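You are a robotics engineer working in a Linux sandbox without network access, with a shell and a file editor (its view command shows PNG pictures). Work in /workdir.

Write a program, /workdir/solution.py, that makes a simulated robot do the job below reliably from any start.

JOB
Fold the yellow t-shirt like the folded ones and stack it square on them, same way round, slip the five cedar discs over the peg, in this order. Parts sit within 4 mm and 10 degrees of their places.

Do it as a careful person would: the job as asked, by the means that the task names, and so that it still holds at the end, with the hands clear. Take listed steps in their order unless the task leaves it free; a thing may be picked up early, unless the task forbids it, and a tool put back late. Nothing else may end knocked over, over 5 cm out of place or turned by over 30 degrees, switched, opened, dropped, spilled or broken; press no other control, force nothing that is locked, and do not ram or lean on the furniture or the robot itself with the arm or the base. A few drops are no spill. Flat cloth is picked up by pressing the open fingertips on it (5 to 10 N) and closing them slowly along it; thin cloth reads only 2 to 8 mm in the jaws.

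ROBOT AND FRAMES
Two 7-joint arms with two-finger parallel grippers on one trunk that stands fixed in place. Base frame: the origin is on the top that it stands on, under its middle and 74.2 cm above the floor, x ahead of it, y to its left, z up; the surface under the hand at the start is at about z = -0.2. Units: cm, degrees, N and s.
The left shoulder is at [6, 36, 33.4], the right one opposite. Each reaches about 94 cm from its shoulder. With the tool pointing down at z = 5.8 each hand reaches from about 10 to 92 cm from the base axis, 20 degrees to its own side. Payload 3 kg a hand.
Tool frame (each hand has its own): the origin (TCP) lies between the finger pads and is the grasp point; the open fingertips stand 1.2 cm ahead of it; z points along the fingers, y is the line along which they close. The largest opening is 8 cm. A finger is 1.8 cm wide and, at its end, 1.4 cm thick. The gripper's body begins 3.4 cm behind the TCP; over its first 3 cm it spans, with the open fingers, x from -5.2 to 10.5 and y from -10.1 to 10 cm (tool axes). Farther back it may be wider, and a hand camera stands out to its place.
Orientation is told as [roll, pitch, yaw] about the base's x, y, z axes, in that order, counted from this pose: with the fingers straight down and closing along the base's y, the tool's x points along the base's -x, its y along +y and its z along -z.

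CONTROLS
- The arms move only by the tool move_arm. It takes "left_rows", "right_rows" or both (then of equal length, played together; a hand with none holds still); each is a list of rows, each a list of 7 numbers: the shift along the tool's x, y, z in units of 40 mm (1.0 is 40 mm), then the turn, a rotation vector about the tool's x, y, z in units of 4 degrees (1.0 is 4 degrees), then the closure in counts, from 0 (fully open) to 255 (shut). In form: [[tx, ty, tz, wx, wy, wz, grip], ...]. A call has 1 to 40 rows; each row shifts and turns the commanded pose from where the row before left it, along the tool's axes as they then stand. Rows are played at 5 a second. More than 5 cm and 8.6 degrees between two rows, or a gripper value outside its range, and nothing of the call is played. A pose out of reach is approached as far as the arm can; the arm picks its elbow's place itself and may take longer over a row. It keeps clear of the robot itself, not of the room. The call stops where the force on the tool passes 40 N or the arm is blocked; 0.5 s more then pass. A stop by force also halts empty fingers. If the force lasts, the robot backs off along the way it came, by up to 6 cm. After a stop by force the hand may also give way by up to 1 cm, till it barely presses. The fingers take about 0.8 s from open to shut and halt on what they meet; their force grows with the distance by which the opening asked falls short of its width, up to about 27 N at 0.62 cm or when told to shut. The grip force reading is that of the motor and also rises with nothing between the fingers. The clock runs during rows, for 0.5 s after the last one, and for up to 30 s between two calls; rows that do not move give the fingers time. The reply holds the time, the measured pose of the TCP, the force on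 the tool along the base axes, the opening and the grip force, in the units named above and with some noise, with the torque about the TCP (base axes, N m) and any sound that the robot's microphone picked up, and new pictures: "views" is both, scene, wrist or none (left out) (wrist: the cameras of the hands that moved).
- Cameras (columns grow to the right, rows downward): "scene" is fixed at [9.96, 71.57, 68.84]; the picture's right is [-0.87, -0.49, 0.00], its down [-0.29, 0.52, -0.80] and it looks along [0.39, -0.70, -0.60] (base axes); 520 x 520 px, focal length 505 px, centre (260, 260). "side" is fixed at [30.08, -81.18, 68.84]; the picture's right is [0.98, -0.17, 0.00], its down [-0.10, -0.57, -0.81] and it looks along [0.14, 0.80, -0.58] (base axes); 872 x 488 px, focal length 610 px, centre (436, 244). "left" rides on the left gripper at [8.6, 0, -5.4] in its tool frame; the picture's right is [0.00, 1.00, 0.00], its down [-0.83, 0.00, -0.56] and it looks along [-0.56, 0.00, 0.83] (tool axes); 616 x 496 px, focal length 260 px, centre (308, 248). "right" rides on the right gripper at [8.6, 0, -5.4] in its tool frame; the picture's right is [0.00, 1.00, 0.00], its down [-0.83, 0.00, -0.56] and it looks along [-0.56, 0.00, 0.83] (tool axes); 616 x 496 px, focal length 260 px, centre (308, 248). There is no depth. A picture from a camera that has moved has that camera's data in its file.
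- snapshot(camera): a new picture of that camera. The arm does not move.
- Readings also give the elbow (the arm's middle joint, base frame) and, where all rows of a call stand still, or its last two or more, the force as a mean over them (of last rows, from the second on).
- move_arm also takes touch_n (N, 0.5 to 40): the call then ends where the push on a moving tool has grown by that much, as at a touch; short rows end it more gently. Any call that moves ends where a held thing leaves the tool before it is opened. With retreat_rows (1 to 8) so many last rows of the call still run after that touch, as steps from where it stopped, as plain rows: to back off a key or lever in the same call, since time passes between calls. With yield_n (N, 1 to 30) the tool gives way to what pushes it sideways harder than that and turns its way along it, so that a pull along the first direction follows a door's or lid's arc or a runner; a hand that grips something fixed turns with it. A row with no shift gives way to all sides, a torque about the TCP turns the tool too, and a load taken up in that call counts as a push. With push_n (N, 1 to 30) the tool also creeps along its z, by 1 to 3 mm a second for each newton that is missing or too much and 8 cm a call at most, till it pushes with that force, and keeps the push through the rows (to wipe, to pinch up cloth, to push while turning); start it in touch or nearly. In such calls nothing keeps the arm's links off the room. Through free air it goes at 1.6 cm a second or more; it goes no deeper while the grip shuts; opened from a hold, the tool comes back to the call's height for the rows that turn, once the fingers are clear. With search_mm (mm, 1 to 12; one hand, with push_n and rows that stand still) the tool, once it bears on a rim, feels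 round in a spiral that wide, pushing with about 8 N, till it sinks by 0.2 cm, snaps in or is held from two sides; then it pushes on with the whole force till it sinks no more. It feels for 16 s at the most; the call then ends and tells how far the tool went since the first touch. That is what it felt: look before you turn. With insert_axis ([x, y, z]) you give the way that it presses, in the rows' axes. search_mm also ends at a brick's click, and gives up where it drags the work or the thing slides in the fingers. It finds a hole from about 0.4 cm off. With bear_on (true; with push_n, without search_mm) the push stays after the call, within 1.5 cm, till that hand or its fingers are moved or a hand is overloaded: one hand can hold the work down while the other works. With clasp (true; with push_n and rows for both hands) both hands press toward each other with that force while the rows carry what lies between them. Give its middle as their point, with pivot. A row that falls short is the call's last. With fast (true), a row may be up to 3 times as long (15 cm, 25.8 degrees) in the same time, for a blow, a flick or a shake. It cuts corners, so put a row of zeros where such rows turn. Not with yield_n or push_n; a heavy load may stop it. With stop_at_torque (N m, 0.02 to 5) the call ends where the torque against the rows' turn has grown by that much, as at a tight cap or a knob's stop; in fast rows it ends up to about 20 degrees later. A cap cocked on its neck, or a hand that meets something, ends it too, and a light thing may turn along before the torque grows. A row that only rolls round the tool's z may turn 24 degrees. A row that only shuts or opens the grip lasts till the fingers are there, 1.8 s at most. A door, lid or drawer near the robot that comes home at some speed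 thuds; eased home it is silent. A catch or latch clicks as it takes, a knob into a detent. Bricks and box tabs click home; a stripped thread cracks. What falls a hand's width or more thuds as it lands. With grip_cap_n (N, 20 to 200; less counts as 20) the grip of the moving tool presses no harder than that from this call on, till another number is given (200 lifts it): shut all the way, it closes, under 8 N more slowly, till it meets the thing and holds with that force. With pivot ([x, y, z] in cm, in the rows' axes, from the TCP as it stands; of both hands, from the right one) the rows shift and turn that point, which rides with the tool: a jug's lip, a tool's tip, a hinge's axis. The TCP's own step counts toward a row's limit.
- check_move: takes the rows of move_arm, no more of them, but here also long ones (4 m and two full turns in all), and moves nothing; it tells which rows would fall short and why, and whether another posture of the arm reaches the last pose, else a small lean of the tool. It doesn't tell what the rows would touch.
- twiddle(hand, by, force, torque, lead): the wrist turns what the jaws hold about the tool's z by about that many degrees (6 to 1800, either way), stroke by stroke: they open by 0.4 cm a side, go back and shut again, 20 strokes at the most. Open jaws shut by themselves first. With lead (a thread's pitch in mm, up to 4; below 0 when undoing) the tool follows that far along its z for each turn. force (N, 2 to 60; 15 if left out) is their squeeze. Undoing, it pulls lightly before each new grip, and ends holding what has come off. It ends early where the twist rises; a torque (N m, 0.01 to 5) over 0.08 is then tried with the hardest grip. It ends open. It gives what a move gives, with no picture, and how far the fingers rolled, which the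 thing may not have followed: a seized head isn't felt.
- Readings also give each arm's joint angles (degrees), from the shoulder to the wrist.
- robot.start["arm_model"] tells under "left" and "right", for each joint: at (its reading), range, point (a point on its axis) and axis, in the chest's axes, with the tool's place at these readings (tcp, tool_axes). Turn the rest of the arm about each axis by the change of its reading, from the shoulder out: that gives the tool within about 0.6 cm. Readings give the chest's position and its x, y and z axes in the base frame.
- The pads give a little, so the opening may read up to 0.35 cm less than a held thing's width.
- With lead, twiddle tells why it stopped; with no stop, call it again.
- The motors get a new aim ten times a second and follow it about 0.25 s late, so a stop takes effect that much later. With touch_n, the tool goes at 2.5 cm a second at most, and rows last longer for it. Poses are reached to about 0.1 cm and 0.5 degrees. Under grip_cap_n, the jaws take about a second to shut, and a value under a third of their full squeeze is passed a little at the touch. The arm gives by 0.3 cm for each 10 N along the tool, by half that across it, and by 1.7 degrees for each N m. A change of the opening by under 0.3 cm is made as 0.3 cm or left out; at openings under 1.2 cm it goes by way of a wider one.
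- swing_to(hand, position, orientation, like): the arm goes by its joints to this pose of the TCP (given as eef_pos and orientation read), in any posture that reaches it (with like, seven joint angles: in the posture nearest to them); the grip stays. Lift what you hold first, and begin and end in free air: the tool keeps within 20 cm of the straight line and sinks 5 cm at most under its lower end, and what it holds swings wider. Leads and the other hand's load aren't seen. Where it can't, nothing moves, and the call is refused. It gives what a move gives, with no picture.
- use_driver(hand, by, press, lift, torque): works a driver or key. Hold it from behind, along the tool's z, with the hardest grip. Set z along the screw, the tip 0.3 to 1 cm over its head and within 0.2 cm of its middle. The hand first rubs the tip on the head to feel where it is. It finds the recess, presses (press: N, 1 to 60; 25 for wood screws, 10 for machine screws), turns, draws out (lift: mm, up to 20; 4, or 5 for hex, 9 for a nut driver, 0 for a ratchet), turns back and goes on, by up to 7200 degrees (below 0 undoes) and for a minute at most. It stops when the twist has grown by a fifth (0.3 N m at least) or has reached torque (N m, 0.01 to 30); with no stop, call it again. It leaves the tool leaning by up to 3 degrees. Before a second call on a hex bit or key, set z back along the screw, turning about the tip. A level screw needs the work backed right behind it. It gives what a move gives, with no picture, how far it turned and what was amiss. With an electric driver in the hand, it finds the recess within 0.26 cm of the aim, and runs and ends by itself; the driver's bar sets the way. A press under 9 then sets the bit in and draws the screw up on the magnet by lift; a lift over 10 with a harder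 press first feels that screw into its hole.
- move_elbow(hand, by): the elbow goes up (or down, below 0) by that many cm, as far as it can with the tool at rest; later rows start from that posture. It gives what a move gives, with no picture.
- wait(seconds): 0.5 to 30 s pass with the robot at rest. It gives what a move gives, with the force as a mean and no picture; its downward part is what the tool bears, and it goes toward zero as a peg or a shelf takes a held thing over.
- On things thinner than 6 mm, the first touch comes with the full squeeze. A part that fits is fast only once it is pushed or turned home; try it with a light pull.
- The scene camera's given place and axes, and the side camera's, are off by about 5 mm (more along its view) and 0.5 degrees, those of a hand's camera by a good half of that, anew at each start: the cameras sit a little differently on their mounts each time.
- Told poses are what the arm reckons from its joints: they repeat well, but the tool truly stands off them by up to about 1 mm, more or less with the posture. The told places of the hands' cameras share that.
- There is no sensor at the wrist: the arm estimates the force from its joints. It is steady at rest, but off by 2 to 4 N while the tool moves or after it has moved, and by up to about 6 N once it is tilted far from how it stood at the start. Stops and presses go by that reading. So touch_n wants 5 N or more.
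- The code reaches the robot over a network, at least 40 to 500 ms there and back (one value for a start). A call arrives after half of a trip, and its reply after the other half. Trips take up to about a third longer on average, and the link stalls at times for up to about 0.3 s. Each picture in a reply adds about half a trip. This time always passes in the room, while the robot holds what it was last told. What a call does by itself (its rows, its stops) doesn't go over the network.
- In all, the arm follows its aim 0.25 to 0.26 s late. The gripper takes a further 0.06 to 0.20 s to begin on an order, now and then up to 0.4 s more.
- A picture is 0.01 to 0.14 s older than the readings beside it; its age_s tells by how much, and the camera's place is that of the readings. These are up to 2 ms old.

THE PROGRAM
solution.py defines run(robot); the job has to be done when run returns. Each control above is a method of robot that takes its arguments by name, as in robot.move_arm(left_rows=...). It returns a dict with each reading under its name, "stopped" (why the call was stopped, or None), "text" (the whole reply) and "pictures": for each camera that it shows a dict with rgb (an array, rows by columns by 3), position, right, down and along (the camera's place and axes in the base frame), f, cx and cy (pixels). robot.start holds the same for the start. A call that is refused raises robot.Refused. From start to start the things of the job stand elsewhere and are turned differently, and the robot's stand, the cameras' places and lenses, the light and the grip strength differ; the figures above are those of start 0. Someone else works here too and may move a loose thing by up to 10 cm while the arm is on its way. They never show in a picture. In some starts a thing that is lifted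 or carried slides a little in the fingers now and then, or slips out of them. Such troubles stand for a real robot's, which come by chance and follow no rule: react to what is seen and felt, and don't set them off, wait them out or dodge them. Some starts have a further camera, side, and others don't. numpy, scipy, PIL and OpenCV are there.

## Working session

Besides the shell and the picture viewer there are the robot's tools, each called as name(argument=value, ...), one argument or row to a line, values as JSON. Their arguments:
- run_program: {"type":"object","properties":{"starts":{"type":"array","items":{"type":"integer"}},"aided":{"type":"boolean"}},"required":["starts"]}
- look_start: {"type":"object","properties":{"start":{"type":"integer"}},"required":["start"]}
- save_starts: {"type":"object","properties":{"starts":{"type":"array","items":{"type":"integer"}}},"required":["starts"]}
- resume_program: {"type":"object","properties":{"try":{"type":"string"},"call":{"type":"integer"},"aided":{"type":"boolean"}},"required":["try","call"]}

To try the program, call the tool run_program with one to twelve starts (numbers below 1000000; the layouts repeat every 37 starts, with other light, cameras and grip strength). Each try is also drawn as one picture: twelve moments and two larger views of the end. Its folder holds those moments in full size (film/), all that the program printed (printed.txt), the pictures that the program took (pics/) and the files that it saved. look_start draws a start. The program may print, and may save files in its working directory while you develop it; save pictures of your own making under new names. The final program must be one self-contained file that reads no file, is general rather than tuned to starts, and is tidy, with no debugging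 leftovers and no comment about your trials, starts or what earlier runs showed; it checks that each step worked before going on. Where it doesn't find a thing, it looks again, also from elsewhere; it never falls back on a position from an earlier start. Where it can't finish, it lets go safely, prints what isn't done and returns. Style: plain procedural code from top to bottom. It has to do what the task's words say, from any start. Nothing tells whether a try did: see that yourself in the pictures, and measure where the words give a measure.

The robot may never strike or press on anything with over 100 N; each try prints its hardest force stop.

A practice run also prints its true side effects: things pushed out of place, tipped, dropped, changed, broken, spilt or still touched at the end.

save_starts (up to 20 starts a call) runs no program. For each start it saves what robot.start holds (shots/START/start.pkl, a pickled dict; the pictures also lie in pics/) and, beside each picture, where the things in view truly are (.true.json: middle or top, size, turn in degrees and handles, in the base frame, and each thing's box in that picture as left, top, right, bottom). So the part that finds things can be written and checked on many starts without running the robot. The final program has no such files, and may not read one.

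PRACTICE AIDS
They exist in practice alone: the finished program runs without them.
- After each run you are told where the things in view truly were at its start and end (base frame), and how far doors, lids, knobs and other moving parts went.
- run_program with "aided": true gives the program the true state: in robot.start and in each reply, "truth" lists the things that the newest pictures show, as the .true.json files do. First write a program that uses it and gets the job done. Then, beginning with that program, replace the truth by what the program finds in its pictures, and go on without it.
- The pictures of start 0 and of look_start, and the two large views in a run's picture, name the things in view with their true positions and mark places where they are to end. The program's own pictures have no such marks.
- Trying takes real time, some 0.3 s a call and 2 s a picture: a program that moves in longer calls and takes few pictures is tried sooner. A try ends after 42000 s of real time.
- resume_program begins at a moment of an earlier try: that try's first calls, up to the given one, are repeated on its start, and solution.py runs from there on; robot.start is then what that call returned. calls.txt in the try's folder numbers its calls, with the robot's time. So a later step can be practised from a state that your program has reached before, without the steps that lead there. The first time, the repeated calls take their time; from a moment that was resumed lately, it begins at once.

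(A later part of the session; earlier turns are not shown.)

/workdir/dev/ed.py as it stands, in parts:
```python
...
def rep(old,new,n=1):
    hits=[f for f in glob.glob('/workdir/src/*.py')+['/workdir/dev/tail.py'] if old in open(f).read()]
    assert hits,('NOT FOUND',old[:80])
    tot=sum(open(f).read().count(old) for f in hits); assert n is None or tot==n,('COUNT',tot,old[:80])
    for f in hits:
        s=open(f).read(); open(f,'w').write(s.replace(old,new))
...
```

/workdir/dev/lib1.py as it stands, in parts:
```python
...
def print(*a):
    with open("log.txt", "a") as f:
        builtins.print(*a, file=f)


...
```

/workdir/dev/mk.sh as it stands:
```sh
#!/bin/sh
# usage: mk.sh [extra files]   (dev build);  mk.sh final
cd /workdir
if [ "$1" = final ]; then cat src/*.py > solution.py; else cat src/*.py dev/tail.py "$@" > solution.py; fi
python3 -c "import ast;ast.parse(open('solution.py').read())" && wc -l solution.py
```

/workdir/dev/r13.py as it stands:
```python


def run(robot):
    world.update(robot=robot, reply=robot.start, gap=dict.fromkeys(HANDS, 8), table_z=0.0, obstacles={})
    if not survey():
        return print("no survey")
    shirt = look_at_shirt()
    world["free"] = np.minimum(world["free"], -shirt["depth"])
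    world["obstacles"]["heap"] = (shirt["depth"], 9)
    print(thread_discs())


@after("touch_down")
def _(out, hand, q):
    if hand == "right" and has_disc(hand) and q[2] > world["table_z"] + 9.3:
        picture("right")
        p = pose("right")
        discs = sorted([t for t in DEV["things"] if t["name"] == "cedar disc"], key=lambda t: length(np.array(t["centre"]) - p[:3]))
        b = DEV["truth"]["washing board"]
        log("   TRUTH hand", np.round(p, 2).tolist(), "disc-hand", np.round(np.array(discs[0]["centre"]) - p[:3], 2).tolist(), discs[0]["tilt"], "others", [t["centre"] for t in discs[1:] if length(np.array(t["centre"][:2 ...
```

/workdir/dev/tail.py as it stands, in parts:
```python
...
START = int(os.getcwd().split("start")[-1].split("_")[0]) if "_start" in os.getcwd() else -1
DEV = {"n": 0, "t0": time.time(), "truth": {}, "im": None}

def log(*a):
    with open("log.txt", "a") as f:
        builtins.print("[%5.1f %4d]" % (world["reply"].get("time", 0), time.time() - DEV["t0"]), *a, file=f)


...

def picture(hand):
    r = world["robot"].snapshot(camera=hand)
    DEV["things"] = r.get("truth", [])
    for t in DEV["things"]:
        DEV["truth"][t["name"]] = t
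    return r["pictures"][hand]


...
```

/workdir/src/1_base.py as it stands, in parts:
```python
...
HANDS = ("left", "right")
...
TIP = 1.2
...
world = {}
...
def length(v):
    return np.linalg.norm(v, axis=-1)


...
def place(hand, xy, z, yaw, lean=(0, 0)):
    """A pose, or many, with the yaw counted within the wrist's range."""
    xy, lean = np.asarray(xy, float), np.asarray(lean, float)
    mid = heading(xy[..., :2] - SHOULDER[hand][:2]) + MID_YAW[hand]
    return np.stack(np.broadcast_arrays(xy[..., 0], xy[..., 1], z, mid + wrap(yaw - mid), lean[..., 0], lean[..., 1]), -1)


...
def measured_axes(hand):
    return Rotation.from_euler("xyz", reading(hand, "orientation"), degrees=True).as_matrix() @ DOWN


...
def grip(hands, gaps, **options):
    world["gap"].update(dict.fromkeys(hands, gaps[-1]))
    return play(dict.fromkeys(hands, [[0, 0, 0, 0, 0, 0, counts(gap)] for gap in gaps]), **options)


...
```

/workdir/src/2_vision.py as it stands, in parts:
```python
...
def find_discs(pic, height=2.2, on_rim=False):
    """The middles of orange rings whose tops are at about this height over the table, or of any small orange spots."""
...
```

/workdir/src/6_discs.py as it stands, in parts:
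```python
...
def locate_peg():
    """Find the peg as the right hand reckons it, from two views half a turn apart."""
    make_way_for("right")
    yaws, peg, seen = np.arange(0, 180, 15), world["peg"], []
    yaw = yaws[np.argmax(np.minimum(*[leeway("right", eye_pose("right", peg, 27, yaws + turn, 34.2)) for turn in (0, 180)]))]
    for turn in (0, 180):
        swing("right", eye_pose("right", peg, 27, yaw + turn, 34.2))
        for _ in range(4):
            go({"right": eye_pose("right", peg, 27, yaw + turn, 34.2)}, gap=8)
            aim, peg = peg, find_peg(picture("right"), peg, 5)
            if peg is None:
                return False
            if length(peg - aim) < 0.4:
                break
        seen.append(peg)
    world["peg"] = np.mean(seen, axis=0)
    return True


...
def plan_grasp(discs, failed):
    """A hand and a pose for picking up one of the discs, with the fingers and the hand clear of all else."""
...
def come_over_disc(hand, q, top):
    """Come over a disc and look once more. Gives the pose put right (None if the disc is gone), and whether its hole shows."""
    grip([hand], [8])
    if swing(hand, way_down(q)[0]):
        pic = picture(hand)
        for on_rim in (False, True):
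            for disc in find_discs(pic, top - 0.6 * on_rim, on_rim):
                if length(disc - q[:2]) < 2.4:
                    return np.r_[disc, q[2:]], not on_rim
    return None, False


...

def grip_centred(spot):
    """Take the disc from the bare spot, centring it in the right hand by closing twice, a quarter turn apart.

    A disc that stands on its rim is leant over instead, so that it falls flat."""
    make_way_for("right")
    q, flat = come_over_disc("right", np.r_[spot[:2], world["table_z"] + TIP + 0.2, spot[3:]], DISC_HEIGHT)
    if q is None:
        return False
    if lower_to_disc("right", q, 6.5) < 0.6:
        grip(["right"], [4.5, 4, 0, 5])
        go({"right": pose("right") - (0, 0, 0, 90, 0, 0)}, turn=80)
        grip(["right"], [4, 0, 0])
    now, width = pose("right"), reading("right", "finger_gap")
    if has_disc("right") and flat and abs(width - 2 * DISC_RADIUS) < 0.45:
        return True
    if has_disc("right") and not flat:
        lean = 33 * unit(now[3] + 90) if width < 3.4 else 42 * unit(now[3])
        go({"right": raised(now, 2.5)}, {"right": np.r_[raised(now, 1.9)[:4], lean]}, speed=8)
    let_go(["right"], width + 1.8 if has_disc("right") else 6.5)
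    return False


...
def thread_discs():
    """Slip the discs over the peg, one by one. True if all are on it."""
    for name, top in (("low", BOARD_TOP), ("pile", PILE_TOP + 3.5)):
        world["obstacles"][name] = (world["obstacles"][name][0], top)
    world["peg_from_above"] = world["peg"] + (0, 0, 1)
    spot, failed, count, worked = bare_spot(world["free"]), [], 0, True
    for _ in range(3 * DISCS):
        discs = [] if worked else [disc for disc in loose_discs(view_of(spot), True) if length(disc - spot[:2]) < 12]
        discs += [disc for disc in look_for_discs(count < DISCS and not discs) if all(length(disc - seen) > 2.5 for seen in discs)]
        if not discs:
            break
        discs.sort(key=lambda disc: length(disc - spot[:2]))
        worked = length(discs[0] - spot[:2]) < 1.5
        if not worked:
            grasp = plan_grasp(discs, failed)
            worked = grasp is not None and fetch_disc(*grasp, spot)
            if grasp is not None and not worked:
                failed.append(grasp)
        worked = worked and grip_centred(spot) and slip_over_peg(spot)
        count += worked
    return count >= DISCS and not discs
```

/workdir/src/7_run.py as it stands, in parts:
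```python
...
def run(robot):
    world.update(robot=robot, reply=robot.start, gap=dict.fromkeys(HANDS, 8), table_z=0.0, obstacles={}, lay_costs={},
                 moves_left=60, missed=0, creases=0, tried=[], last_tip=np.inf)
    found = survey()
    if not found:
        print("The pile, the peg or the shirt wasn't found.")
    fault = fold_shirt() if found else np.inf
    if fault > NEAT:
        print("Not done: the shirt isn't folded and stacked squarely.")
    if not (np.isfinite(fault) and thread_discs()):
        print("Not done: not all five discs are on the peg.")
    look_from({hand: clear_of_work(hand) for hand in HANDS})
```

```bash
cd /workdir && for x in runs/048_start469 runs/048_start479; do echo == $x; grep -E "TRUTH|slip_over|went since|grip_centred|fetch_disc" $x/log.txt | cut -c14-250 | awk '!s[$0]++ || /slip|grip_c|fetch/' | head -64; done
```

```text
== runs/048_start469
   fetch_disc True [8.0, 5.58]
   grip_centred False [8.0, 6.5]
   fetch_disc True [8.0, 5.62]
   grip_centred False [8.0, 5.26]
   fetch_disc True [8.0, 5.59]
   grip_centred True [8.0, 3.49]
   TRUTH hand [31.42, 17.73, 10.22, 109.6, -0.13, 0.06] disc-hand [-0.22, 0.57, -0.62] 1 others [] board [45.9, 18.2, 4.0] 92.0 est [31.42, 17.72, 8.84]
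   TRUTH hand [31.36, 17.78, 10.13, 109.6, -0.06, -0.13] disc-hand [-0.16, 0.62, -0.63] 6 others [] board [45.9, 18.2, 4.0] 92.0 est [31.42, 17.72, 8.84]
   remark: ['the right tool went since the first touch: [0.43, -0.01, -1.47]', 'stopped in row 8 (right hand): it sank and bears again, or is held from two sides'] [8.0, 3.46] [[-97, -39, -2, 150, -2, 69, 2], [73, 30, -9, 117, 9, 33, -52
   slip_over_peg True [8.0, 5.56]
   fetch_disc True [8.0, 5.56]
   grip_centred True [8.0, 3.48]
   TRUTH hand [31.67, 18.44, 10.23, 109.8, 0.28, 0.1] disc-hand [-0.17, 0.46, -0.63] 1 others [[31.7, 18.3, 0.8]] board [46.1, 18.6, 4.0] 91.0 est [31.68, 18.37, 8.84]
   TRUTH hand [31.7, 18.46, 10.23, 109.8, 0.09, 0.03] disc-hand [-0.1, 0.44, -0.63] 1 others [[31.7, 18.3, 0.8]] board [46.1, 18.6, 4.0] 91.0 est [31.68, 18.37, 8.84]
   remark: ['the right tool went since the first touch: [-0.02, -0.43, -4.83]', 'stopped in row 8 (right hand): it sank and bears again, or is held from two sides'] [8.0, 3.46] [[-97, -39, -2, 150, -2, 69, 2], [74, 34, -9, 116, 10, 30, -
   slip_over_peg True [8.0, 5.56]
   fetch_disc True [8.0, 5.62]
   grip_centred True [8.0, 3.46]
   TRUTH hand [31.57, 18.42, 10.21, 109.8, 0.06, 0.13] disc-hand [-0.27, 0.68, -0.61] 0 others [[31.7, 18.4, 2.4], [31.6, 18.5, 0.8]] board [46.1, 18.7, 4.0] 91.0 est [31.68, 18.37, 8.84]
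   TRUTH hand [31.61, 18.47, 10.2, 109.9, 0.06, 0.13] disc-hand [-0.21, 0.63, -0.6] 0 others [[31.7, 18.4, 2.4], [31.6, 18.5, 0.8]] board [46.1, 18.7, 4.0] 91.0 est [31.68, 18.37, 8.84]
   remark: ['the right tool went since the first touch: [0.04, -0.6, -4.8]', 'stopped in row 8 (right hand): it sank and bears again, or is held from two sides'] [8.0, 3.46] [[-97, -39, -3, 150, -2, 69, 2], [78, 34, -13, 116, 14, 30, -54
   slip_over_peg True [8.0, 5.56]
   fetch_disc True [8.0, 5.64]
   grip_centred False [8.0, 8.0]
   grip_centred False [8.0, 8.0]
   grip_centred False [8.0, 8.0]
   grip_centred False [8.0, 8.0]
   grip_centred False [8.0, 8.0]
   grip_centred False [8.0, 8.0]
   grip_centred False [8.0, 8.0]
   grip_centred False [8.0, 8.0]
   grip_centred False [8.0, 8.0]
   grip_centred False [8.0, 5.33]
== runs/048_start479
   fetch_disc False [8.0, 5.64]
   fetch_disc True [8.0, 5.65]
   grip_centred True [8.0, 3.53]
   TRUTH hand [35.15, 10.08, 10.64, 102.6, 0.29, 0.07] disc-hand [-0.05, 0.32, -0.64] 1 others [] board [49.3, 13.1, 4.4] 102.0 est [35.12, 10.15, 9.28]
   TRUTH hand [35.17, 10.21, 9.55, 102.9, -0.02, 0.1] disc-hand [-0.07, 0.29, -0.65] 11 others [] board [49.3, 13.3, 4.4] 101.0 est [35.12, 10.15, 9.28]
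   slip_over_peg True [8.0, 5.59]
   fetch_disc True [8.0, 5.57]
   grip_centred True [8.0, 3.52]
   TRUTH hand [35.07, 10.48, 10.65, 102.8, -0.15, -0.24] disc-hand [-0.07, 0.32, -0.65] 0 others [[35.1, 10.5, 1.2]] board [49.3, 13.3, 4.4] 101.0 est [35.12, 10.48, 9.28]
   TRUTH hand [35.03, 10.51, 10.42, 102.9, -0.02, 0.1] disc-hand [-0.03, 0.29, -0.52] 9 others [[35.1, 10.5, 1.2]] board [49.3, 13.3, 4.4] 101.0 est [35.12, 10.48, 9.28]
   remark: ['the right tool went since the first touch: [-0.04, -0.27, -1.51]', 'stopped in row 8 (right hand): it sank and bears again, or is held from two sides'] [8.0, 3.48] [[-97, -39, -3, 151, -2, 69, 1], [66, 23, -7, 128, 7, 28, -5
   slip_over_peg True [8.0, 5.58]
   fetch_disc False [8.0, 5.57]
   fetch_disc True [8.0, 5.56]
   grip_centred True [8.0, 3.52]
   TRUTH hand [34.87, 10.61, 10.67, 103.1, -0.39, -0.09] disc-hand [-0.07, 0.39, -0.67] 0 others [[35.0, 10.5, 2.8], [35.0, 10.6, 1.2]] board [49.2, 13.3, 4.4] 101.0 est [35.02, 10.68, 9.28]
   TRUTH hand [34.91, 10.7, 10.53, 103.1, -0.0, -0.0] disc-hand [-0.01, 0.3, -0.63] 7 others [[35.0, 10.5, 2.8], [35.0, 10.6, 1.2]] board [49.2, 13.3, 4.4] 101.0 est [35.02, 10.68, 9.28]
   remark: ['the right tool went since the first touch: [0.25, -0.31, -1.54]', 'stopped in row 8 (right hand): it sank and bears again, or is held from two sides'] [8.0, 3.48] [[-97, -39, -3, 150, -2, 69, 2], [64, 23, -6, 128, 6, 29, -49
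   slip_over_peg True [8.0, 5.58]
   fetch_disc True [8.0, 5.57]
   grip_centred True [8.0, 3.58]
   TRUTH hand [34.98, 10.81, 10.57, 103.3, 0.02, -0.1] disc-hand [-0.08, 0.49, -0.57] 1 others [[35.0, 10.7, 4.4], [35.1, 10.7, 2.8], [35.1, 10.8, 1.2]] board [49.3, 13.4, 4.4] 101.0 est [35.04, 10.87, 9.28]
   TRUTH hand [35.05, 10.85, 10.46, 103.3, -0.07, -0.12] disc-hand [-0.05, 0.55, -0.46] 11 others [[35.0, 10.7, 4.4], [35.1, 10.7, 2.8], [35.2, 10.8, 1.2]] board [49.3, 13.4, 4.4] 101.0 est [35.04, 10.87, 9.28]
   remark: ['the right tool went since the first touch: [0.27, -0.21, -0.75]', 'stopped in row 8 (right hand): it sank and bears again, or is held from two sides'] [8.0, 3.56] [[-97, -39, -3, 150, -2, 69, 2], [71, 23, -12, 127, 10, 30, -
   slip_over_peg True [8.0, 5.56]
   fetch_disc True [8.0, 5.63]
   grip_centred True [8.0, 3.48]
   TRUTH hand [35.34, 11.13, 10.69, 103.3, 0.17, -0.27] disc-hand [-0.04, 0.27, -0.69] 1 others [[35.3, 11.0, 6.0], [35.2, 11.0, 4.4], [35.2, 11.0, 2.8], [35.3, 11.0, 1.2]] board [49.5, 13.6, 4.4] 101.0 est [35.38, 11.18, 9.28]
   TRUTH hand [35.34, 11.13, 10.68, 103.3, 0.02, -0.1] disc-hand [-0.04, 0.27, -0.68] 0 others [[35.3, 11.0, 6.0], [35.2, 11.0, 4.4], [35.2, 11.0, 2.8], [35.3, 11.0, 1.2]] board [49.5, 13.6, 4.4] 101.0 est [35.38, 11.18, 9.28]
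   remark: ['the right tool went since the first touch: [-0.12, -0.38, -2.41]', 'stopped in row 8 (right hand): it sank and bears again, or is held from two sides'] [8.0, 3.48] [[-97, -39, -3, 150, -2, 68, 2], [64, 25, -6, 127, 6, 28, -5
   slip_over_peg True [8.0, 5.58]
```

```bash
cd /workdir && python3 - <<'E'
import glob,re,numpy as np,ast
rows=[]
for d in sorted(glob.glob('runs/04[1256]_start*')):
    L=open(d+'/log.txt').read().split('\n')
    fin=[l for l in L if 'FINAL fault' in l]
    # camera error
    pe=[];err=None
    for l in L:
        if 'find_peg [' in l: pe.append(ast.literal_eval(l.split('find_peg ')[1]))
        if 'locate_peg True' in l:
            m=ast.literal_eval(re.search(r'True (\[.*?\])',l).group(1)); err=np.hypot(*(np.array(pe[-1])-m)[:2]); mm=m; k=len(pe)
            break
    pe=[ast.literal_eval(l.split('find_peg ')[1]) for l in L if 'find_peg [' in l]
    ab=(np.array(pe[k])-mm)[:2].round(1).tolist() if err is not None and len(pe)>k else None
    st=[np.median(ast.literal_eval(re.search(r'widths (\[.*?\])',l).group(1))) for l in L if 'STRIP' in l]
    print(d[5:8],d[14:],'cam %.2f'%(err or -1),ab,'strip',st,[re.sub(r'.*fault (\S+) at (\[.*?\]) (\S+) size (\[.*?\]).*',r'\1 \2',l) for l in fin])
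E
```

```text
041 14 cam 0.42 [-0.1, -0.2] strip [np.float64(16.9), np.float64(16.4)] ['2.1 [1.0, 0.9]', '1.9 [-1.1, -0.4]']
041 24 cam 0.39 [-0.4, 0.0] strip [np.float64(16.2)] ['1.7 [-1.1, 0.7]']
041 421 cam -1.00 None strip [np.float64(15.6), np.float64(15.6), np.float64(17.0), np.float64(16.2)] []
041 428 cam 0.64 [-0.4, -0.2] strip [np.float64(17.4), np.float64(16.3), np.float64(17.1)] ['2.1 [0.5, 0.9]', '1.4 [-1.0, 0.4]']
041 431 cam 0.30 [-0.2, 0.2] strip [np.float64(17.3)] ['1.3 [-0.3, 0.3]']
041 436 cam 0.30 [-0.2, 0.2] strip [np.float64(16.8)] ['1.0 [0.1, 0.6]']
041 441 cam 0.36 [-0.3, -0.2] strip [np.float64(15.9), np.float64(15.9)] ['1.4 [-0.5, 0.1]']
041 442 cam 0.46 [-0.6, -0.1] strip [np.float64(16.5)] ['1.5 [-0.5, -0.9]']
041 443 cam 0.18 [-0.0, 0.1] strip [np.float64(16.4)] ['1.7 [-0.5, 0.3]']
041 444 cam 0.11 [-0.1, 0.0] strip [np.float64(16.9)] ['0.8 [-0.7, 0.0]']
041 445 cam 0.23 [-0.3, 0.2] strip [np.float64(16.0), np.float64(16.8)] ['2.3 [-0.9, -0.2]', '1.4 [-0.5, 0.4]']
041 446 cam 0.28 [0.0, -0.2] strip [np.float64(16.3)] ['1.3 [-0.1, 0.4]']
042 421 cam 0.45 [-0.1, -0.4] strip [np.float64(15.9)] ['1.8 [0.0, 0.8]']
042 442 cam 0.45 [-0.6, -0.1] strip [np.float64(16.1)] ['1.6 [0.1, 0.7]']
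042 447 cam 0.43 [-0.4, 0.3] strip [np.float64(15.7)] ['1.0 [0.6, -0.5]']
042 448 cam 0.21 [-0.1, -0.2] strip [np.float64(15.6)] ['1.6 [0.3, 0.2]']
042 449 cam 0.29 [0.1, -0.1] strip [np.float64(16.0)] ['1.9 [1.6, 0.8]']
042 450 cam 0.06 [-0.2, -0.1] strip [np.float64(16.0), np.float64(15.9), np.float64(15.9), np.float64(16.0), np.float64(16.1)] ['2.0 [-0.6, -0.0]']
042 451 cam 0.10 [-0.3, -0.0] strip [np.float64(15.9)] ['1.5 [0.7, 0.6]']
042 452 cam 0.82 [-0.5, 0.0] strip [np.float64(16.9), np.float64(17.6)] ['2.4 [-1.3, 1.3]', '2.1 [0.5, 1.5]']
042 453 cam 0.64 [0.1, -0.1] strip [np.float64(15.9), np.float64(15.4), np.float64(15.4)] ['2.5 [-0.5, 0.1]', '2.0 [-1.0, 0.3]']
042 454 cam 0.35 [-0.4, -0.0] strip [np.float64(16.1)] ['1.2 [1.1, 0.0]']
042 455 cam 0.21 [-0.3, -0.2] strip [np.float64(16.7)] ['1.6 [-1.1, 1.2]']
042 456 cam 0.20 [-0.3, -0.1] strip [np.float64(17.0)] ['1.7 [0.5, 0.3]']
045 457 cam 0.35 [-0.5, -0.2] strip [np.float64(16.2)] ['2.0 [1.1, 1.0]']
045 458 cam 0.26 [0.1, -0.2] strip [np.float64(16.1)] ['1.2 [-0.8, 0.3]']
045 459 cam 0.31 [-0.2, 0.4] strip [np.float64(16.9)] ['1.9 [-0.6, 0.1]']
045 460 cam 0.62 [-0.4, 0.2] strip [np.float64(16.2)] ['1.9 [0.6, -1.2]']
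045 461 cam 0.27 [-0.0, -0.0] strip [np.float64(16.2)] ['1.3 [-0.5, -0.3]']
045 462 cam -1.00 None strip [] []
045 463 cam 0.55 [-0.1, -0.5] strip [np.float64(16.3)] ['1.8 [-0.9, 0.2]']
045 464 cam 0.05 [-0.1, 0.0] strip [np.float64(16.2)] ['1.1 [-0.6, -0.0]']
045 465 cam 0.50 [-0.1, -0.1] strip [np.float64(16.2)] ['1.0 [0.8, 0.1]']
045 466 cam 0.52 [-0.4, 0.2] strip [np.float64(17.4)] ['1.4 [0.7, 0.3]']
045 467 cam 0.30 [-0.2, -0.5] strip [np.float64(16.8), np.float64(16.9)] ['1.8 [-1.3, -0.3]']
045 468 cam 0.11 [-0.1, 0.0] strip [np.float64(16.7)] ['1.8 [-1.6, 0.4]']
046 462 cam 0.27 [-0.3, 0.2] strip [np.float64(16.0)] ['1.5 [1.2, 0.1]']
046 469 cam 0.97 [-0.9, -0.2] strip [np.float64(15.7), np.float64(15.4)] ['2.6 [0.2, 0.3]', '1.8 [-0.5, -0.3]']
046 470 cam 0.26 [-0.1, 0.2] strip [np.float64(16.6)] ['1.5 [-0.7, -0.2]']
046 471 cam 0.20 [0.1, -0.1] strip [np.float64(15.9), np.float64(15.7)] ['1.8 [0.2, 0.8]']
046 472 cam -1.00 None strip [np.float64(16.1)] ['2.1 [-0.1, 0.0]']
046 473 cam 0.27 [-0.4, 0.1] strip [np.float64(14.6), np.float64(15.8)] ['1.6 [-0.1, 0.5]']
046 474 cam 0.40 [-0.3, -0.2] strip [np.float64(16.4)] ['2.0 [0.3, 0.1]']
046 475 cam 0.06 [-0.1, 0.1] strip [np.float64(16.5)] ['1.2 [0.7, -0.3]']
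046 476 cam 0.49 [-0.2, 0.1] strip [np.float64(16.6)] ['1.1 [-0.3, -0.1]']
046 477 cam 0.12 [-0.1, -0.1] strip [np.float64(16.2), np.float64(16.0)] ['2.2 [-0.3, -1.0]', '1.6 [-0.5, -0.3]']
046 478 cam 0.35 [-0.1, 0.3] strip [np.float64(16.4)] ['1.1 [0.6, -0.2]']
046 479 cam 0.70 [-0.8, -0.1] strip [np.float64(17.5)] ['1.6 [-0.2, 0.2]']
```

```bash
cd /workdir && cat dev/ed.py && python3 - <<'E'
exec(open('dev/ed.py').read())
rep('''def picture(hand):
    return world["robot"].snapshot(camera=hand)["pictures"][hand]
''','''def picture(hand):
    pic = world["robot"].snapshot(camera=hand)["pictures"][hand]
    return dict(pic, position=pic["position"] + measured_axes(hand) @ world["camera_shift"][hand])
''')
rep('''    """Find the peg as the right hand reckons it, from two views half a turn apart."""''',
'''    """Find the peg from two views half a turn apart. They also tell how far the right camera sits off its told place."""''')
rep('''    world["peg"] = np.mean(seen, axis=0)
''','''    world["peg"] = np.mean(seen, axis=0)
    world["camera_shift"]["right"] += np.clip((world["peg"] - peg) @ measured_axes("right"), -1, 1)
''')
rep('''            for disc in find_discs(pic, top - 0.6 * on_rim, on_rim):
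                if length(disc - q[:2]) < 2.4:''','''            for disc in sorted(find_discs(pic, top - 0.6 * on_rim, on_rim), key=lambda found: length(found - q[:2])):
                if length(disc - q[:2]) < 3 - 0.6 * on_rim:''')
rep('''def grip_centred(spot):
    """Take the disc from the bare spot, centring it''','''def grip_centred(disc, spot):
    """Take the disc at the bare spot, centring it''')
rep('''np.r_[spot[:2], world["table_z"] + TIP + 0.2, spot[3:]]''','''np.r_[disc, world["table_z"] + TIP + 0.2, spot[3:]]''')
rep('''[4.5, 4, 0, 5])''','''[4.5, 4, 0, 6.5])''')
rep('''        grip(["right"], [4, 0, 0])''','''        grip(["right"], [4.5, 4, 0, 0])''')
rep('''        worked = length(discs[0] - spot[:2]) < 1.5
        if not worked:
            grasp = plan_grasp(discs, failed)
''','''        disc, worked = discs[0], length(discs[0] - spot[:2]) < 2
        if not worked:
            disc, grasp = spot[:2], plan_grasp(discs, failed)
''')
rep('grip_centred(spot) and','grip_centred(disc, spot) and')
rep('''moves_left=60, missed=0,''','''camera_shift={hand: np.zeros(3) for hand in HANDS}, moves_left=60, missed=0,''')
s=open('dev/tail.py').read()
s=s.replace('''    return r["pictures"][hand]
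''','''    pic = r["pictures"][hand]
    return dict(pic, position=pic["position"] + measured_axes(hand) @ world["camera_shift"][hand]) if hand in HANDS else pic
''').replace('''DEV = {"n": 0''','''world["camera_shift"] = {hand: np.zeros(3) for hand in HANDS}
DEV = {"n": 0''')
open('dev/tail.py','w').write(s)
E
dev/mk.sh dev/r13.py
```

```text
import glob
def rep(old,new,n=1):
    hits=[f for f in glob.glob('/workdir/src/*.py')+['/workdir/dev/tail.py'] if old in open(f).read()]
    assert hits,('NOT FOUND',old[:80])
    tot=sum(open(f).read().count(old) for f in hits); assert n is None or tot==n,('COUNT',tot,old[:80])
    for f in hits:
        s=open(f).read(); open(f,'w').write(s.replace(old,new))
def fn(name,new):
    "replace a whole top-level function"
    for f in glob.glob('/workdir/src/*.py'):
        s=open(f).read(); i=s.find('\ndef %s('%name)
        if i>=0:
            j=s.find('\n\n\n',i+1); j=len(s)-1 if j<0 else j
            open(f,'w').write(s[:i+1]+new.strip('\n')+s[j:] if new else s[:i-2]+s[j:]); return
    raise Exception('no fn '+name)
1880 solution.py
```

run_program(
  starts=[469,479,459,452],
  aided=true,
)

```text
start 469: the program ran to its end; ended at 457 s after 231 calls; force stops 0; side effects: none; picture: runs/049_start469/film.png
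truly, at the start (base frame, cm): yellow t-shirt middle [52.3, -33.7, 2.2], its own corners (two of the hem, then the upper outer ends) [[49.7, -35.9, 0.0], [52.4, -35.6, -0.7], [60.8, -39.7, -0.7], [46.3, -25.3, -0.6]], the middle of its top edge [55.8, -30.5, -0.6], 21% lying open; cedar disc middle [21.9, -1.6, 0.8], turned 113.0 degrees; cedar disc middle [22.8, 5.2, 0.8], turned 92.0 degrees; cedar disc middle [22.6, 11.8, 0.8], turned 92.0 degrees; cedar disc middle [19.1, 18.1, 0.7], turned -18.0 degrees; cedar disc middle [22.1, 25.0, 0.8], turned 92.0 degrees; folded green t-shirt middle [50.0, 17.9, 3.1], turned 93.0 degrees; folded blue t-shirt middle [50.0, 18.7, 1.0], turned 91.0 degrees; washing board middle [45.9, 18.2, 4.0], turned 92.0 degrees; orange towel middle [55.7, 45.5, 1.7], its own corners [[55.7, 53.5, -0.3], [46.0, 43.2, 0.7], [64.9, 40.8, -0.5], [52.1, 51.4, 4.5]], 24% lying open
truly, at the end (base frame, cm): yellow t-shirt middle [52.3, -33.7, 2.2], its own corners (two of the hem, then the upper outer ends) [[49.7, -35.9, 0.0], [52.4, -35.6, -0.7], [60.8, -39.7, -0.7], [46.3, -25.3, -0.6]], the middle of its top edge [55.8, -30.5, -0.6], 21% lying open; cedar disc middle [31.4, 17.7, 0.8], turned -177.0 degrees; cedar disc middle [31.4, 17.6, 2.4], turned 155.0 degrees; cedar disc middle [31.5, 17.7, 4.0], turned 159.0 degrees; cedar disc middle [31.4, 17.8, 7.2], turned 51.0 degrees; cedar disc middle [31.5, 17.6, 5.6], turned 159.0 degrees; folded green t-shirt middle [50.0, 17.9, 3.1], turned 93.0 degrees; washing board middle [45.9, 18.2, 4.0], turned 92.0 degrees; folded blue t-shirt middle [50.1, 18.7, 1.0], turned 91.0 degrees; cedar board middle [22.6, 11.8, -0.4], turned 92.0 degrees; orange towel middle [55.7, 45.5, 1.7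], its own corners [[55.7, 53.5, -0.3], [46.0, 43.2, 0.7], [64.9, 40.8, -0.5], [52.1, 51.4, 4.5]], 24% lying open
True

start 479: the program ran to its end; ended at 504 s after 256 calls; force stops 0; side effects: none; picture: runs/049_start479/film.png
truly, at the start (base frame, cm): yellow t-shirt middle [69.9, -46.6, 2.7], its own corners (two of the hem, then the upper outer ends) [[66.8, -48.0, 0.5], [69.4, -48.5, -0.2], [76.5, -54.7, -0.3], [66.3, -36.9, -0.2]], the middle of its top edge [74.1, -44.5, -0.2], 22% lying open; cedar disc middle [28.1, -14.3, 0.9], turned 119.0 degrees; cedar disc middle [28.8, -3.6, 1.2], turned 102.0 degrees; cedar disc middle [27.5, 2.8, 1.2], turned 102.0 degrees; cedar disc middle [26.1, 9.3, 1.2], turned 102.0 degrees; cedar disc middle [23.1, 19.1, 1.0], turned -96.0 degrees; folded green t-shirt middle [53.4, 13.4, 3.5], turned 103.0 degrees; folded blue t-shirt middle [53.3, 14.3, 1.4], turned 101.0 degrees; washing board middle [49.3, 13.1, 4.4], turned 102.0 degrees; cedar board middle [27.5, 2.8, 0.0], turned 102.0 degrees; orange towel middle [54.4, 41.6, 2.1], its own corners [[53.1, 49.6, 0.1], [45.2, 37.8, 1.1], [64.3, 38.5, -0.1], [49.9, 46.8, 5.0]], 24% lying open
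truly, at the end (base frame, cm): yellow t-shirt middle [69.9, -46.6, 2.7], its own corners (two of the hem, then the upper outer ends) [[66.8, -48.0, 0.5], [69.4, -48.5, -0.2], [76.5, -54.7, -0.3], [66.3, -36.9, -0.2]], the middle of its top edge [74.1, -44.5, -0.2], 22% lying open; cedar disc middle [35.2, 10.0, 1.2], turned -172.0 degrees; cedar disc middle [35.1, 10.2, 2.8], turned 177.0 degrees; cedar disc middle [35.1, 10.2, 4.4], turned 171.0 degrees; cedar disc middle [35.1, 10.1, 6.0], turned -178.0 degrees; cedar disc middle [35.2, 10.1, 7.6], turned -32.0 degrees; folded green t-shirt middle [53.4, 13.5, 3.5], turned 103.0 degrees; washing board middle [49.3, 13.1, 4.4], turned 102.0 degrees; folded blue t-shirt middle [53.4, 14.3, 1.4], turned 101.0 degrees; cedar board middle [27.5, 2.8, 0.0], turned 102.0 degrees; orange towel middle [54.4, 41.6, 2.1], its own corners [[53.1, 49.6, 0.1], [45.2, 37.8, 1.1], [64.3, 38.5, -0.1], [49.9, 46.8, 5.0]], 24% lying open
True

start 459: the program ran to its end; ended at 504 s after 264 calls; force stops 0; side effects: none; picture: runs/049_start459/film.png
truly, at the start (base frame, cm): yellow t-shirt middle [40.1, -46.9, 2.5], its own corners (two of the hem, then the upper outer ends) [[36.8, -47.7, 0.3], [39.3, -48.7, -0.4], [45.1, -56.0, -0.5], [38.3, -36.7, -0.4]], the middle of its top edge [44.6, -45.6, -0.4], 22% lying open; cedar disc middle [16.4, -8.0, 0.8], turned 39.0 degrees; cedar disc middle [18.4, 0.4, 0.9], turned 175.0 degrees; cedar disc middle [23.3, 6.9, 1.0], turned 76.0 degrees; cedar disc middle [25.0, 13.3, 1.0], turned 76.0 degrees; cedar disc middle [26.6, 19.7, 1.0], turned 76.0 degrees; folded green t-shirt middle [51.3, 5.0, 3.4], turned 77.0 degrees; folded blue t-shirt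 middle [51.6, 5.8, 1.2], turned 74.0 degrees; washing board middle [47.5, 6.4, 4.2], turned 76.0 degrees; orange towel middle [64.6, 29.8, 1.9], its own corners [[66.9, 37.5, -0.1], [54.6, 30.4, 0.9], [72.1, 22.7, -0.3], [62.8, 36.5, 4.8]], 24% lying open; cedar board middle [23.3, 6.9, -0.2], turned 76.0 degrees
truly, at the end (base frame, cm): yellow t-shirt middle [40.1, -46.9, 2.5], its own corners (two of the hem, then the upper outer ends) [[36.8, -47.7, 0.3], [39.3, -48.7, -0.4], [45.1, -56.0, -0.5], [38.3, -36.7, -0.4]], the middle of its top edge [44.6, -45.6, -0.4], 22% lying open; cedar disc middle [33.6, 10.2, 1.0], turned 111.0 degrees; cedar disc middle [33.5, 10.1, 2.6], turned -109.0 degrees; cedar disc middle [33.5, 10.1, 4.2], turned 144.0 degrees; cedar disc middle [33.5, 10.0, 5.8], turned 144.0 degrees; cedar disc middle [33.6, 10.1, 7.4], turned 148.0 degrees; folded green t-shirt middle [51.4, 5.0, 3.4], turned 77.0 degrees; washing board middle [47.6, 6.5, 4.2], turned 76.0 degrees; folded blue t-shirt middle [51.7, 5.8, 1.2], turned 74.0 degrees; cedar board middle [23.4, 6.9, -0.2], turned 76.0 degrees; orange towel middle [64.6, 29.8, 1.9], its own corners [[66.9, 37.5, -0.1], [54.6, 30.4, 0.9], [72.1, 22.7, -0.3], [62.8, 36.5, 4.8]], 24% lying open
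True

start 452: the program ran to its end; ended at 604 s after 283 calls; force stops 0; side effects: none; picture: runs/049_start452/film.png
truly, at the start (base frame, cm): yellow t-shirt middle [48.5, -39.3, 2.5], its own corners (two of the hem, then the upper outer ends) [[46.1, -41.6, 0.3], [48.7, -41.2, -0.4], [57.4, -44.8, -0.4], [42.0, -31.3, -0.4]], the middle of its top edge [51.8, -35.9, -0.4], 22% lying open; cedar disc middle [21.9, -2.9, 1.1], turned -28.0 degrees; cedar disc middle [23.1, 5.2, 1.1], turned 92.0 degrees; cedar disc middle [22.9, 11.8, 1.1], turned 92.0 degrees; cedar disc middle [22.7, 18.3, 1.1], turned 92.0 degrees; cedar disc middle [22.4, 24.9, 1.1], turned 92.0 degrees; folded green t-shirt middle [50.3, 17.7, 3.4], turned 93.0 degrees; folded blue t-shirt middle [50.3, 18.5, 1.3], turned 91.0 degrees; orange towel middle [56.2, 45.3, 2.0], its own corners [[56.2, 53.3, 0.0], [46.4, 43.1, 0.9], [65.3, 40.6, -0.2], [52.6, 51.2, 4.8]], 24% lying open; washing board middle [46.2, 18.1, 4.3], turned 92.0 degrees
truly, at the end (base frame, cm): yellow t-shirt middle [48.5, -39.3, 2.5], its own corners (two of the hem, then the upper outer ends) [[46.1, -41.6, 0.3], [48.7, -41.2, -0.4], [57.4, -44.8, -0.4], [42.0, -31.3, -0.4]], the middle of its top edge [51.8, -35.9, -0.4], 22% lying open; cedar disc middle [31.8, 17.8, 1.1], turned 39.0 degrees; cedar disc middle [31.8, 17.8, 2.7], turned 159.0 degrees; cedar disc middle [31.8, 17.8, 4.3], turned 144.0 degrees; cedar disc middle [31.9, 17.8, 5.9], turned 156.0 degrees; cedar disc middle [31.8, 17.7, 7.5], turned 154.0 degrees; folded green t-shirt middle [50.4, 17.8, 3.4], turned 93.0 degrees; washing board middle [46.3, 18.2, 4.3], turned 92.0 degrees; folded blue t-shirt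 middle [50.4, 18.7, 1.3], turned 90.0 degrees; cedar board middle [22.9, 11.8, -0.1], turned 92.0 degrees; orange towel middle [56.2, 45.3, 2.0], its own corners [[56.2, 53.3, 0.0], [46.4, 43.1, 0.9], [65.3, 40.6, -0.2], [52.6, 51.2, 4.8]], 24% lying open
True
```

```bash
cd /workdir; for x in runs/049_start*; do echo == $x; grep -E "TRUTH" $x/log.txt | sed -E 's/.*disc-hand (\[[^]]*\]).*/\1/' | uniq | tr '\n' ' '; echo; echo searches $(grep -c "went since" $x/log.txt); grep -E "(slip_over_peg|grip_centred|fetch_disc) False|remark" $x/log.txt | grep -v "touch\b.*grown" | cut -c1-150 | grep -v "stopped in row" ; done
```

```text
== runs/049_start452
[-0.03, -0.02, -0.58] [-0.07, -0.05, -0.6] [-0.06, 0.06, -0.61] [0.01, 0.06, -0.58] [-0.03, -0.02, -0.58] [-0.02, -0.04, -0.51] [0.04, -0.06, -0.54] [-0.05, -0.03, -0.56] [-0.02, 0.01, -0.61] [-0.04, 0.07, -0.53] 
searches 1
[324.7  336]    grip_centred False [7.99, 6.5]
[538.6  606]    remark: ['right hand short: row 5 (row 5: the arm would meet the other arm; short by 0.4 cm and 0.0 degrees)'] [7.99, 3.56] [[-97, -39
== runs/049_start459
[-0.07, 0.07, -0.66] [-0.08, 0.05, -0.66] [-0.05, -0.08, -0.76] [-0.05, 0.02, -0.7] [0.0, 0.01, -0.65] [0.01, 0.03, -0.67] [-0.02, 0.01, -0.6] [-0.02, 0.03, -0.63] [-0.04, 0.02, -0.59] [-0.01, 0.0, -0.42] 
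searches 1
[407.9  443]    grip_centred False [8.01, 6.45]
== runs/049_start469
[0.05, -0.01, -0.63] [0.08, 0.0, -0.55] [-0.01, -0.01, -0.63] [0.06, -0.07, -0.64] [0.07, -0.07, -0.61] [0.07, -0.05, -0.66] [0.02, -0.07, -0.6] [0.04, -0.06, -0.59] [0.0, 0.03, -0.61] [0.04, -0.06, -0.58] 
searches 0
== runs/049_start479
[0.03, -0.13, -0.62] [0.03, -0.13, -0.63] [0.01, -0.05, -0.63] [0.01, -0.04, -0.65] [0.08, 0.02, -0.68] [0.05, 0.03, -0.69] [0.03, -0.14, -0.64] [0.03, -0.16, -0.67] [0.06, 0.0, -0.67] [0.02, -0.01, -0.68] 
searches 0
[425.8  469]    grip_centred False [8.0, 6.46]
```

```bash
cd /workdir && for x in 452 459 479; do echo == $x; grep -B4 -A3 "grip_centred False" runs/049_start$x/log.txt | cut -c1-170; done; grep -B3 -A6 "meet the other" runs/049_start452/log.txt | cut -c1-260; grep -n -E "^ *1[0-9]{2}|" runs/049_start452/calls.txt | awk -F'[ :]+' '1' | grep -E " (31[89]|32[0-5])\." | cut -c1-200
```

```text
== 452
[299.8  320]    swung r [-8, 0, 8, 0, 0, 0, 0]  
[303.0  321]    discs [[38.8, -6.9], [21.5, 20.1], [21.2, 27.1]] err [0.1, 2.2, 2.5]
[313.7  329]    touch False z 1.44 [38.82, -6.9] [-0.5, 0.4, 0.4] 6.5
[313.7  329]    lower 0.24 6.5 [38.8, -6.9, 0.9, 131.3, 0.1, -0.1]  
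[324.7  336]    grip_centred False [7.99, 6.5]
[329.8  341]    discs [[32.5, -5.5], [22.7, 18.9], [22.4, 25.6], [31.7, 19.4]] err [0.3, 0.6, 0.7, 1.7]
[332.7  344]    find_peg [31.85, 17.95, 9.09]
[332.7  344]    discs [[22.5, 25.3], [22.7, 18.6], [32.3, -5.1], [31.9, 17.7]] err [0.4, 0.3, 0.6, 0.2]
== 459
[381.5  422]    fetch_disc True [8.01, 5.59]
[387.8  427]    discs [[34.1, -16.0]] err [0.2]
[397.9  435]    touch False z 1.35 [34.06, -16.07] [0.9, -0.2, -0.5] 6.47
[397.9  435]    lower 0.15 6.5 [34.1, -16.1, 0.8, 125.9, -0.0, -0.1]  
[407.9  443]    grip_centred False [8.01, 6.45]
[412.6  447]    discs [[37.6, -21.3]] err [0.3]
[415.5  450]    find_peg [33.61, 10.18, 9.1]
[419.1  453]    find_peg [33.73, 10.06, 9.1]
== 479
[402.0  452]    swung r [-7, 0, 6, 0, -1, 0, 0]  
[405.9  453]    discs [[47.2, -13.1]] err [0.3]
[416.0  461]    touch False z 1.42 [47.24, -13.18] [1.7, 0.7, -0.1] 6.5
[416.0  461]    lower 0.22 6.5 [47.2, -13.2, 1.1, 119.2, -0.0, -0.0]  
[425.8  469]    grip_centred False [8.0, 6.46]
[430.6  475]    discs [[52.8, -18.3]] err [0.5]
[433.5  478]    find_peg [35.11, 10.13, 9.28]
[433.5  478]    discs [[34.9, 10.1]] err [0.3]
[522.3  588]    discs [[22.2, 25.0]] err [0.2]
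[533.5  598]    touch True z 1.98 [22.24, 25.11] [-0.1, -2.2, 0.0] 5.58
[534.6  600]    lower 0.88 5.6 [22.3, 25.1, 1.6, 185.9, -0.1, -0.0]  
[538.6  606]    remark: ['right hand short: row 5 (row 5: the arm would meet the other arm; short by 0.4 cm and 0.0 degrees)'] [7.99, 3.56] [[-97, -39, -3, 151, -2, 68, 2], [66, 26, 10, 108, -6, 46, -107]]
[546.9  619]    touch True z 1.27 [39.06, -6.95] [-0.4, 0.6, -0.8] 3.56
[551.6  624]    fetch_disc True [7.99, 5.58]
[556.9  629]    discs [[39.2, -7.0]] err [0.2]
[567.7  639]    touch False z 1.43 [39.19, -6.94] [-1.3, -0.5, 0.8] 6.47
[567.7  639]    lower 0.23 6.5 [39.2, -6.9, 0.9, 131.4, 0.1, 0.2]  
[574.7  646]    grip_centred True [7.99, 3.53]
147:147 319.2 s move_arm
148:148 321.6 s move_arm
149:149 323.4 s move_arm
150:150 324.7 s move_arm
```

```bash
cd /workdir
dev/mk.sh
```

```text
1860 solution.py
```

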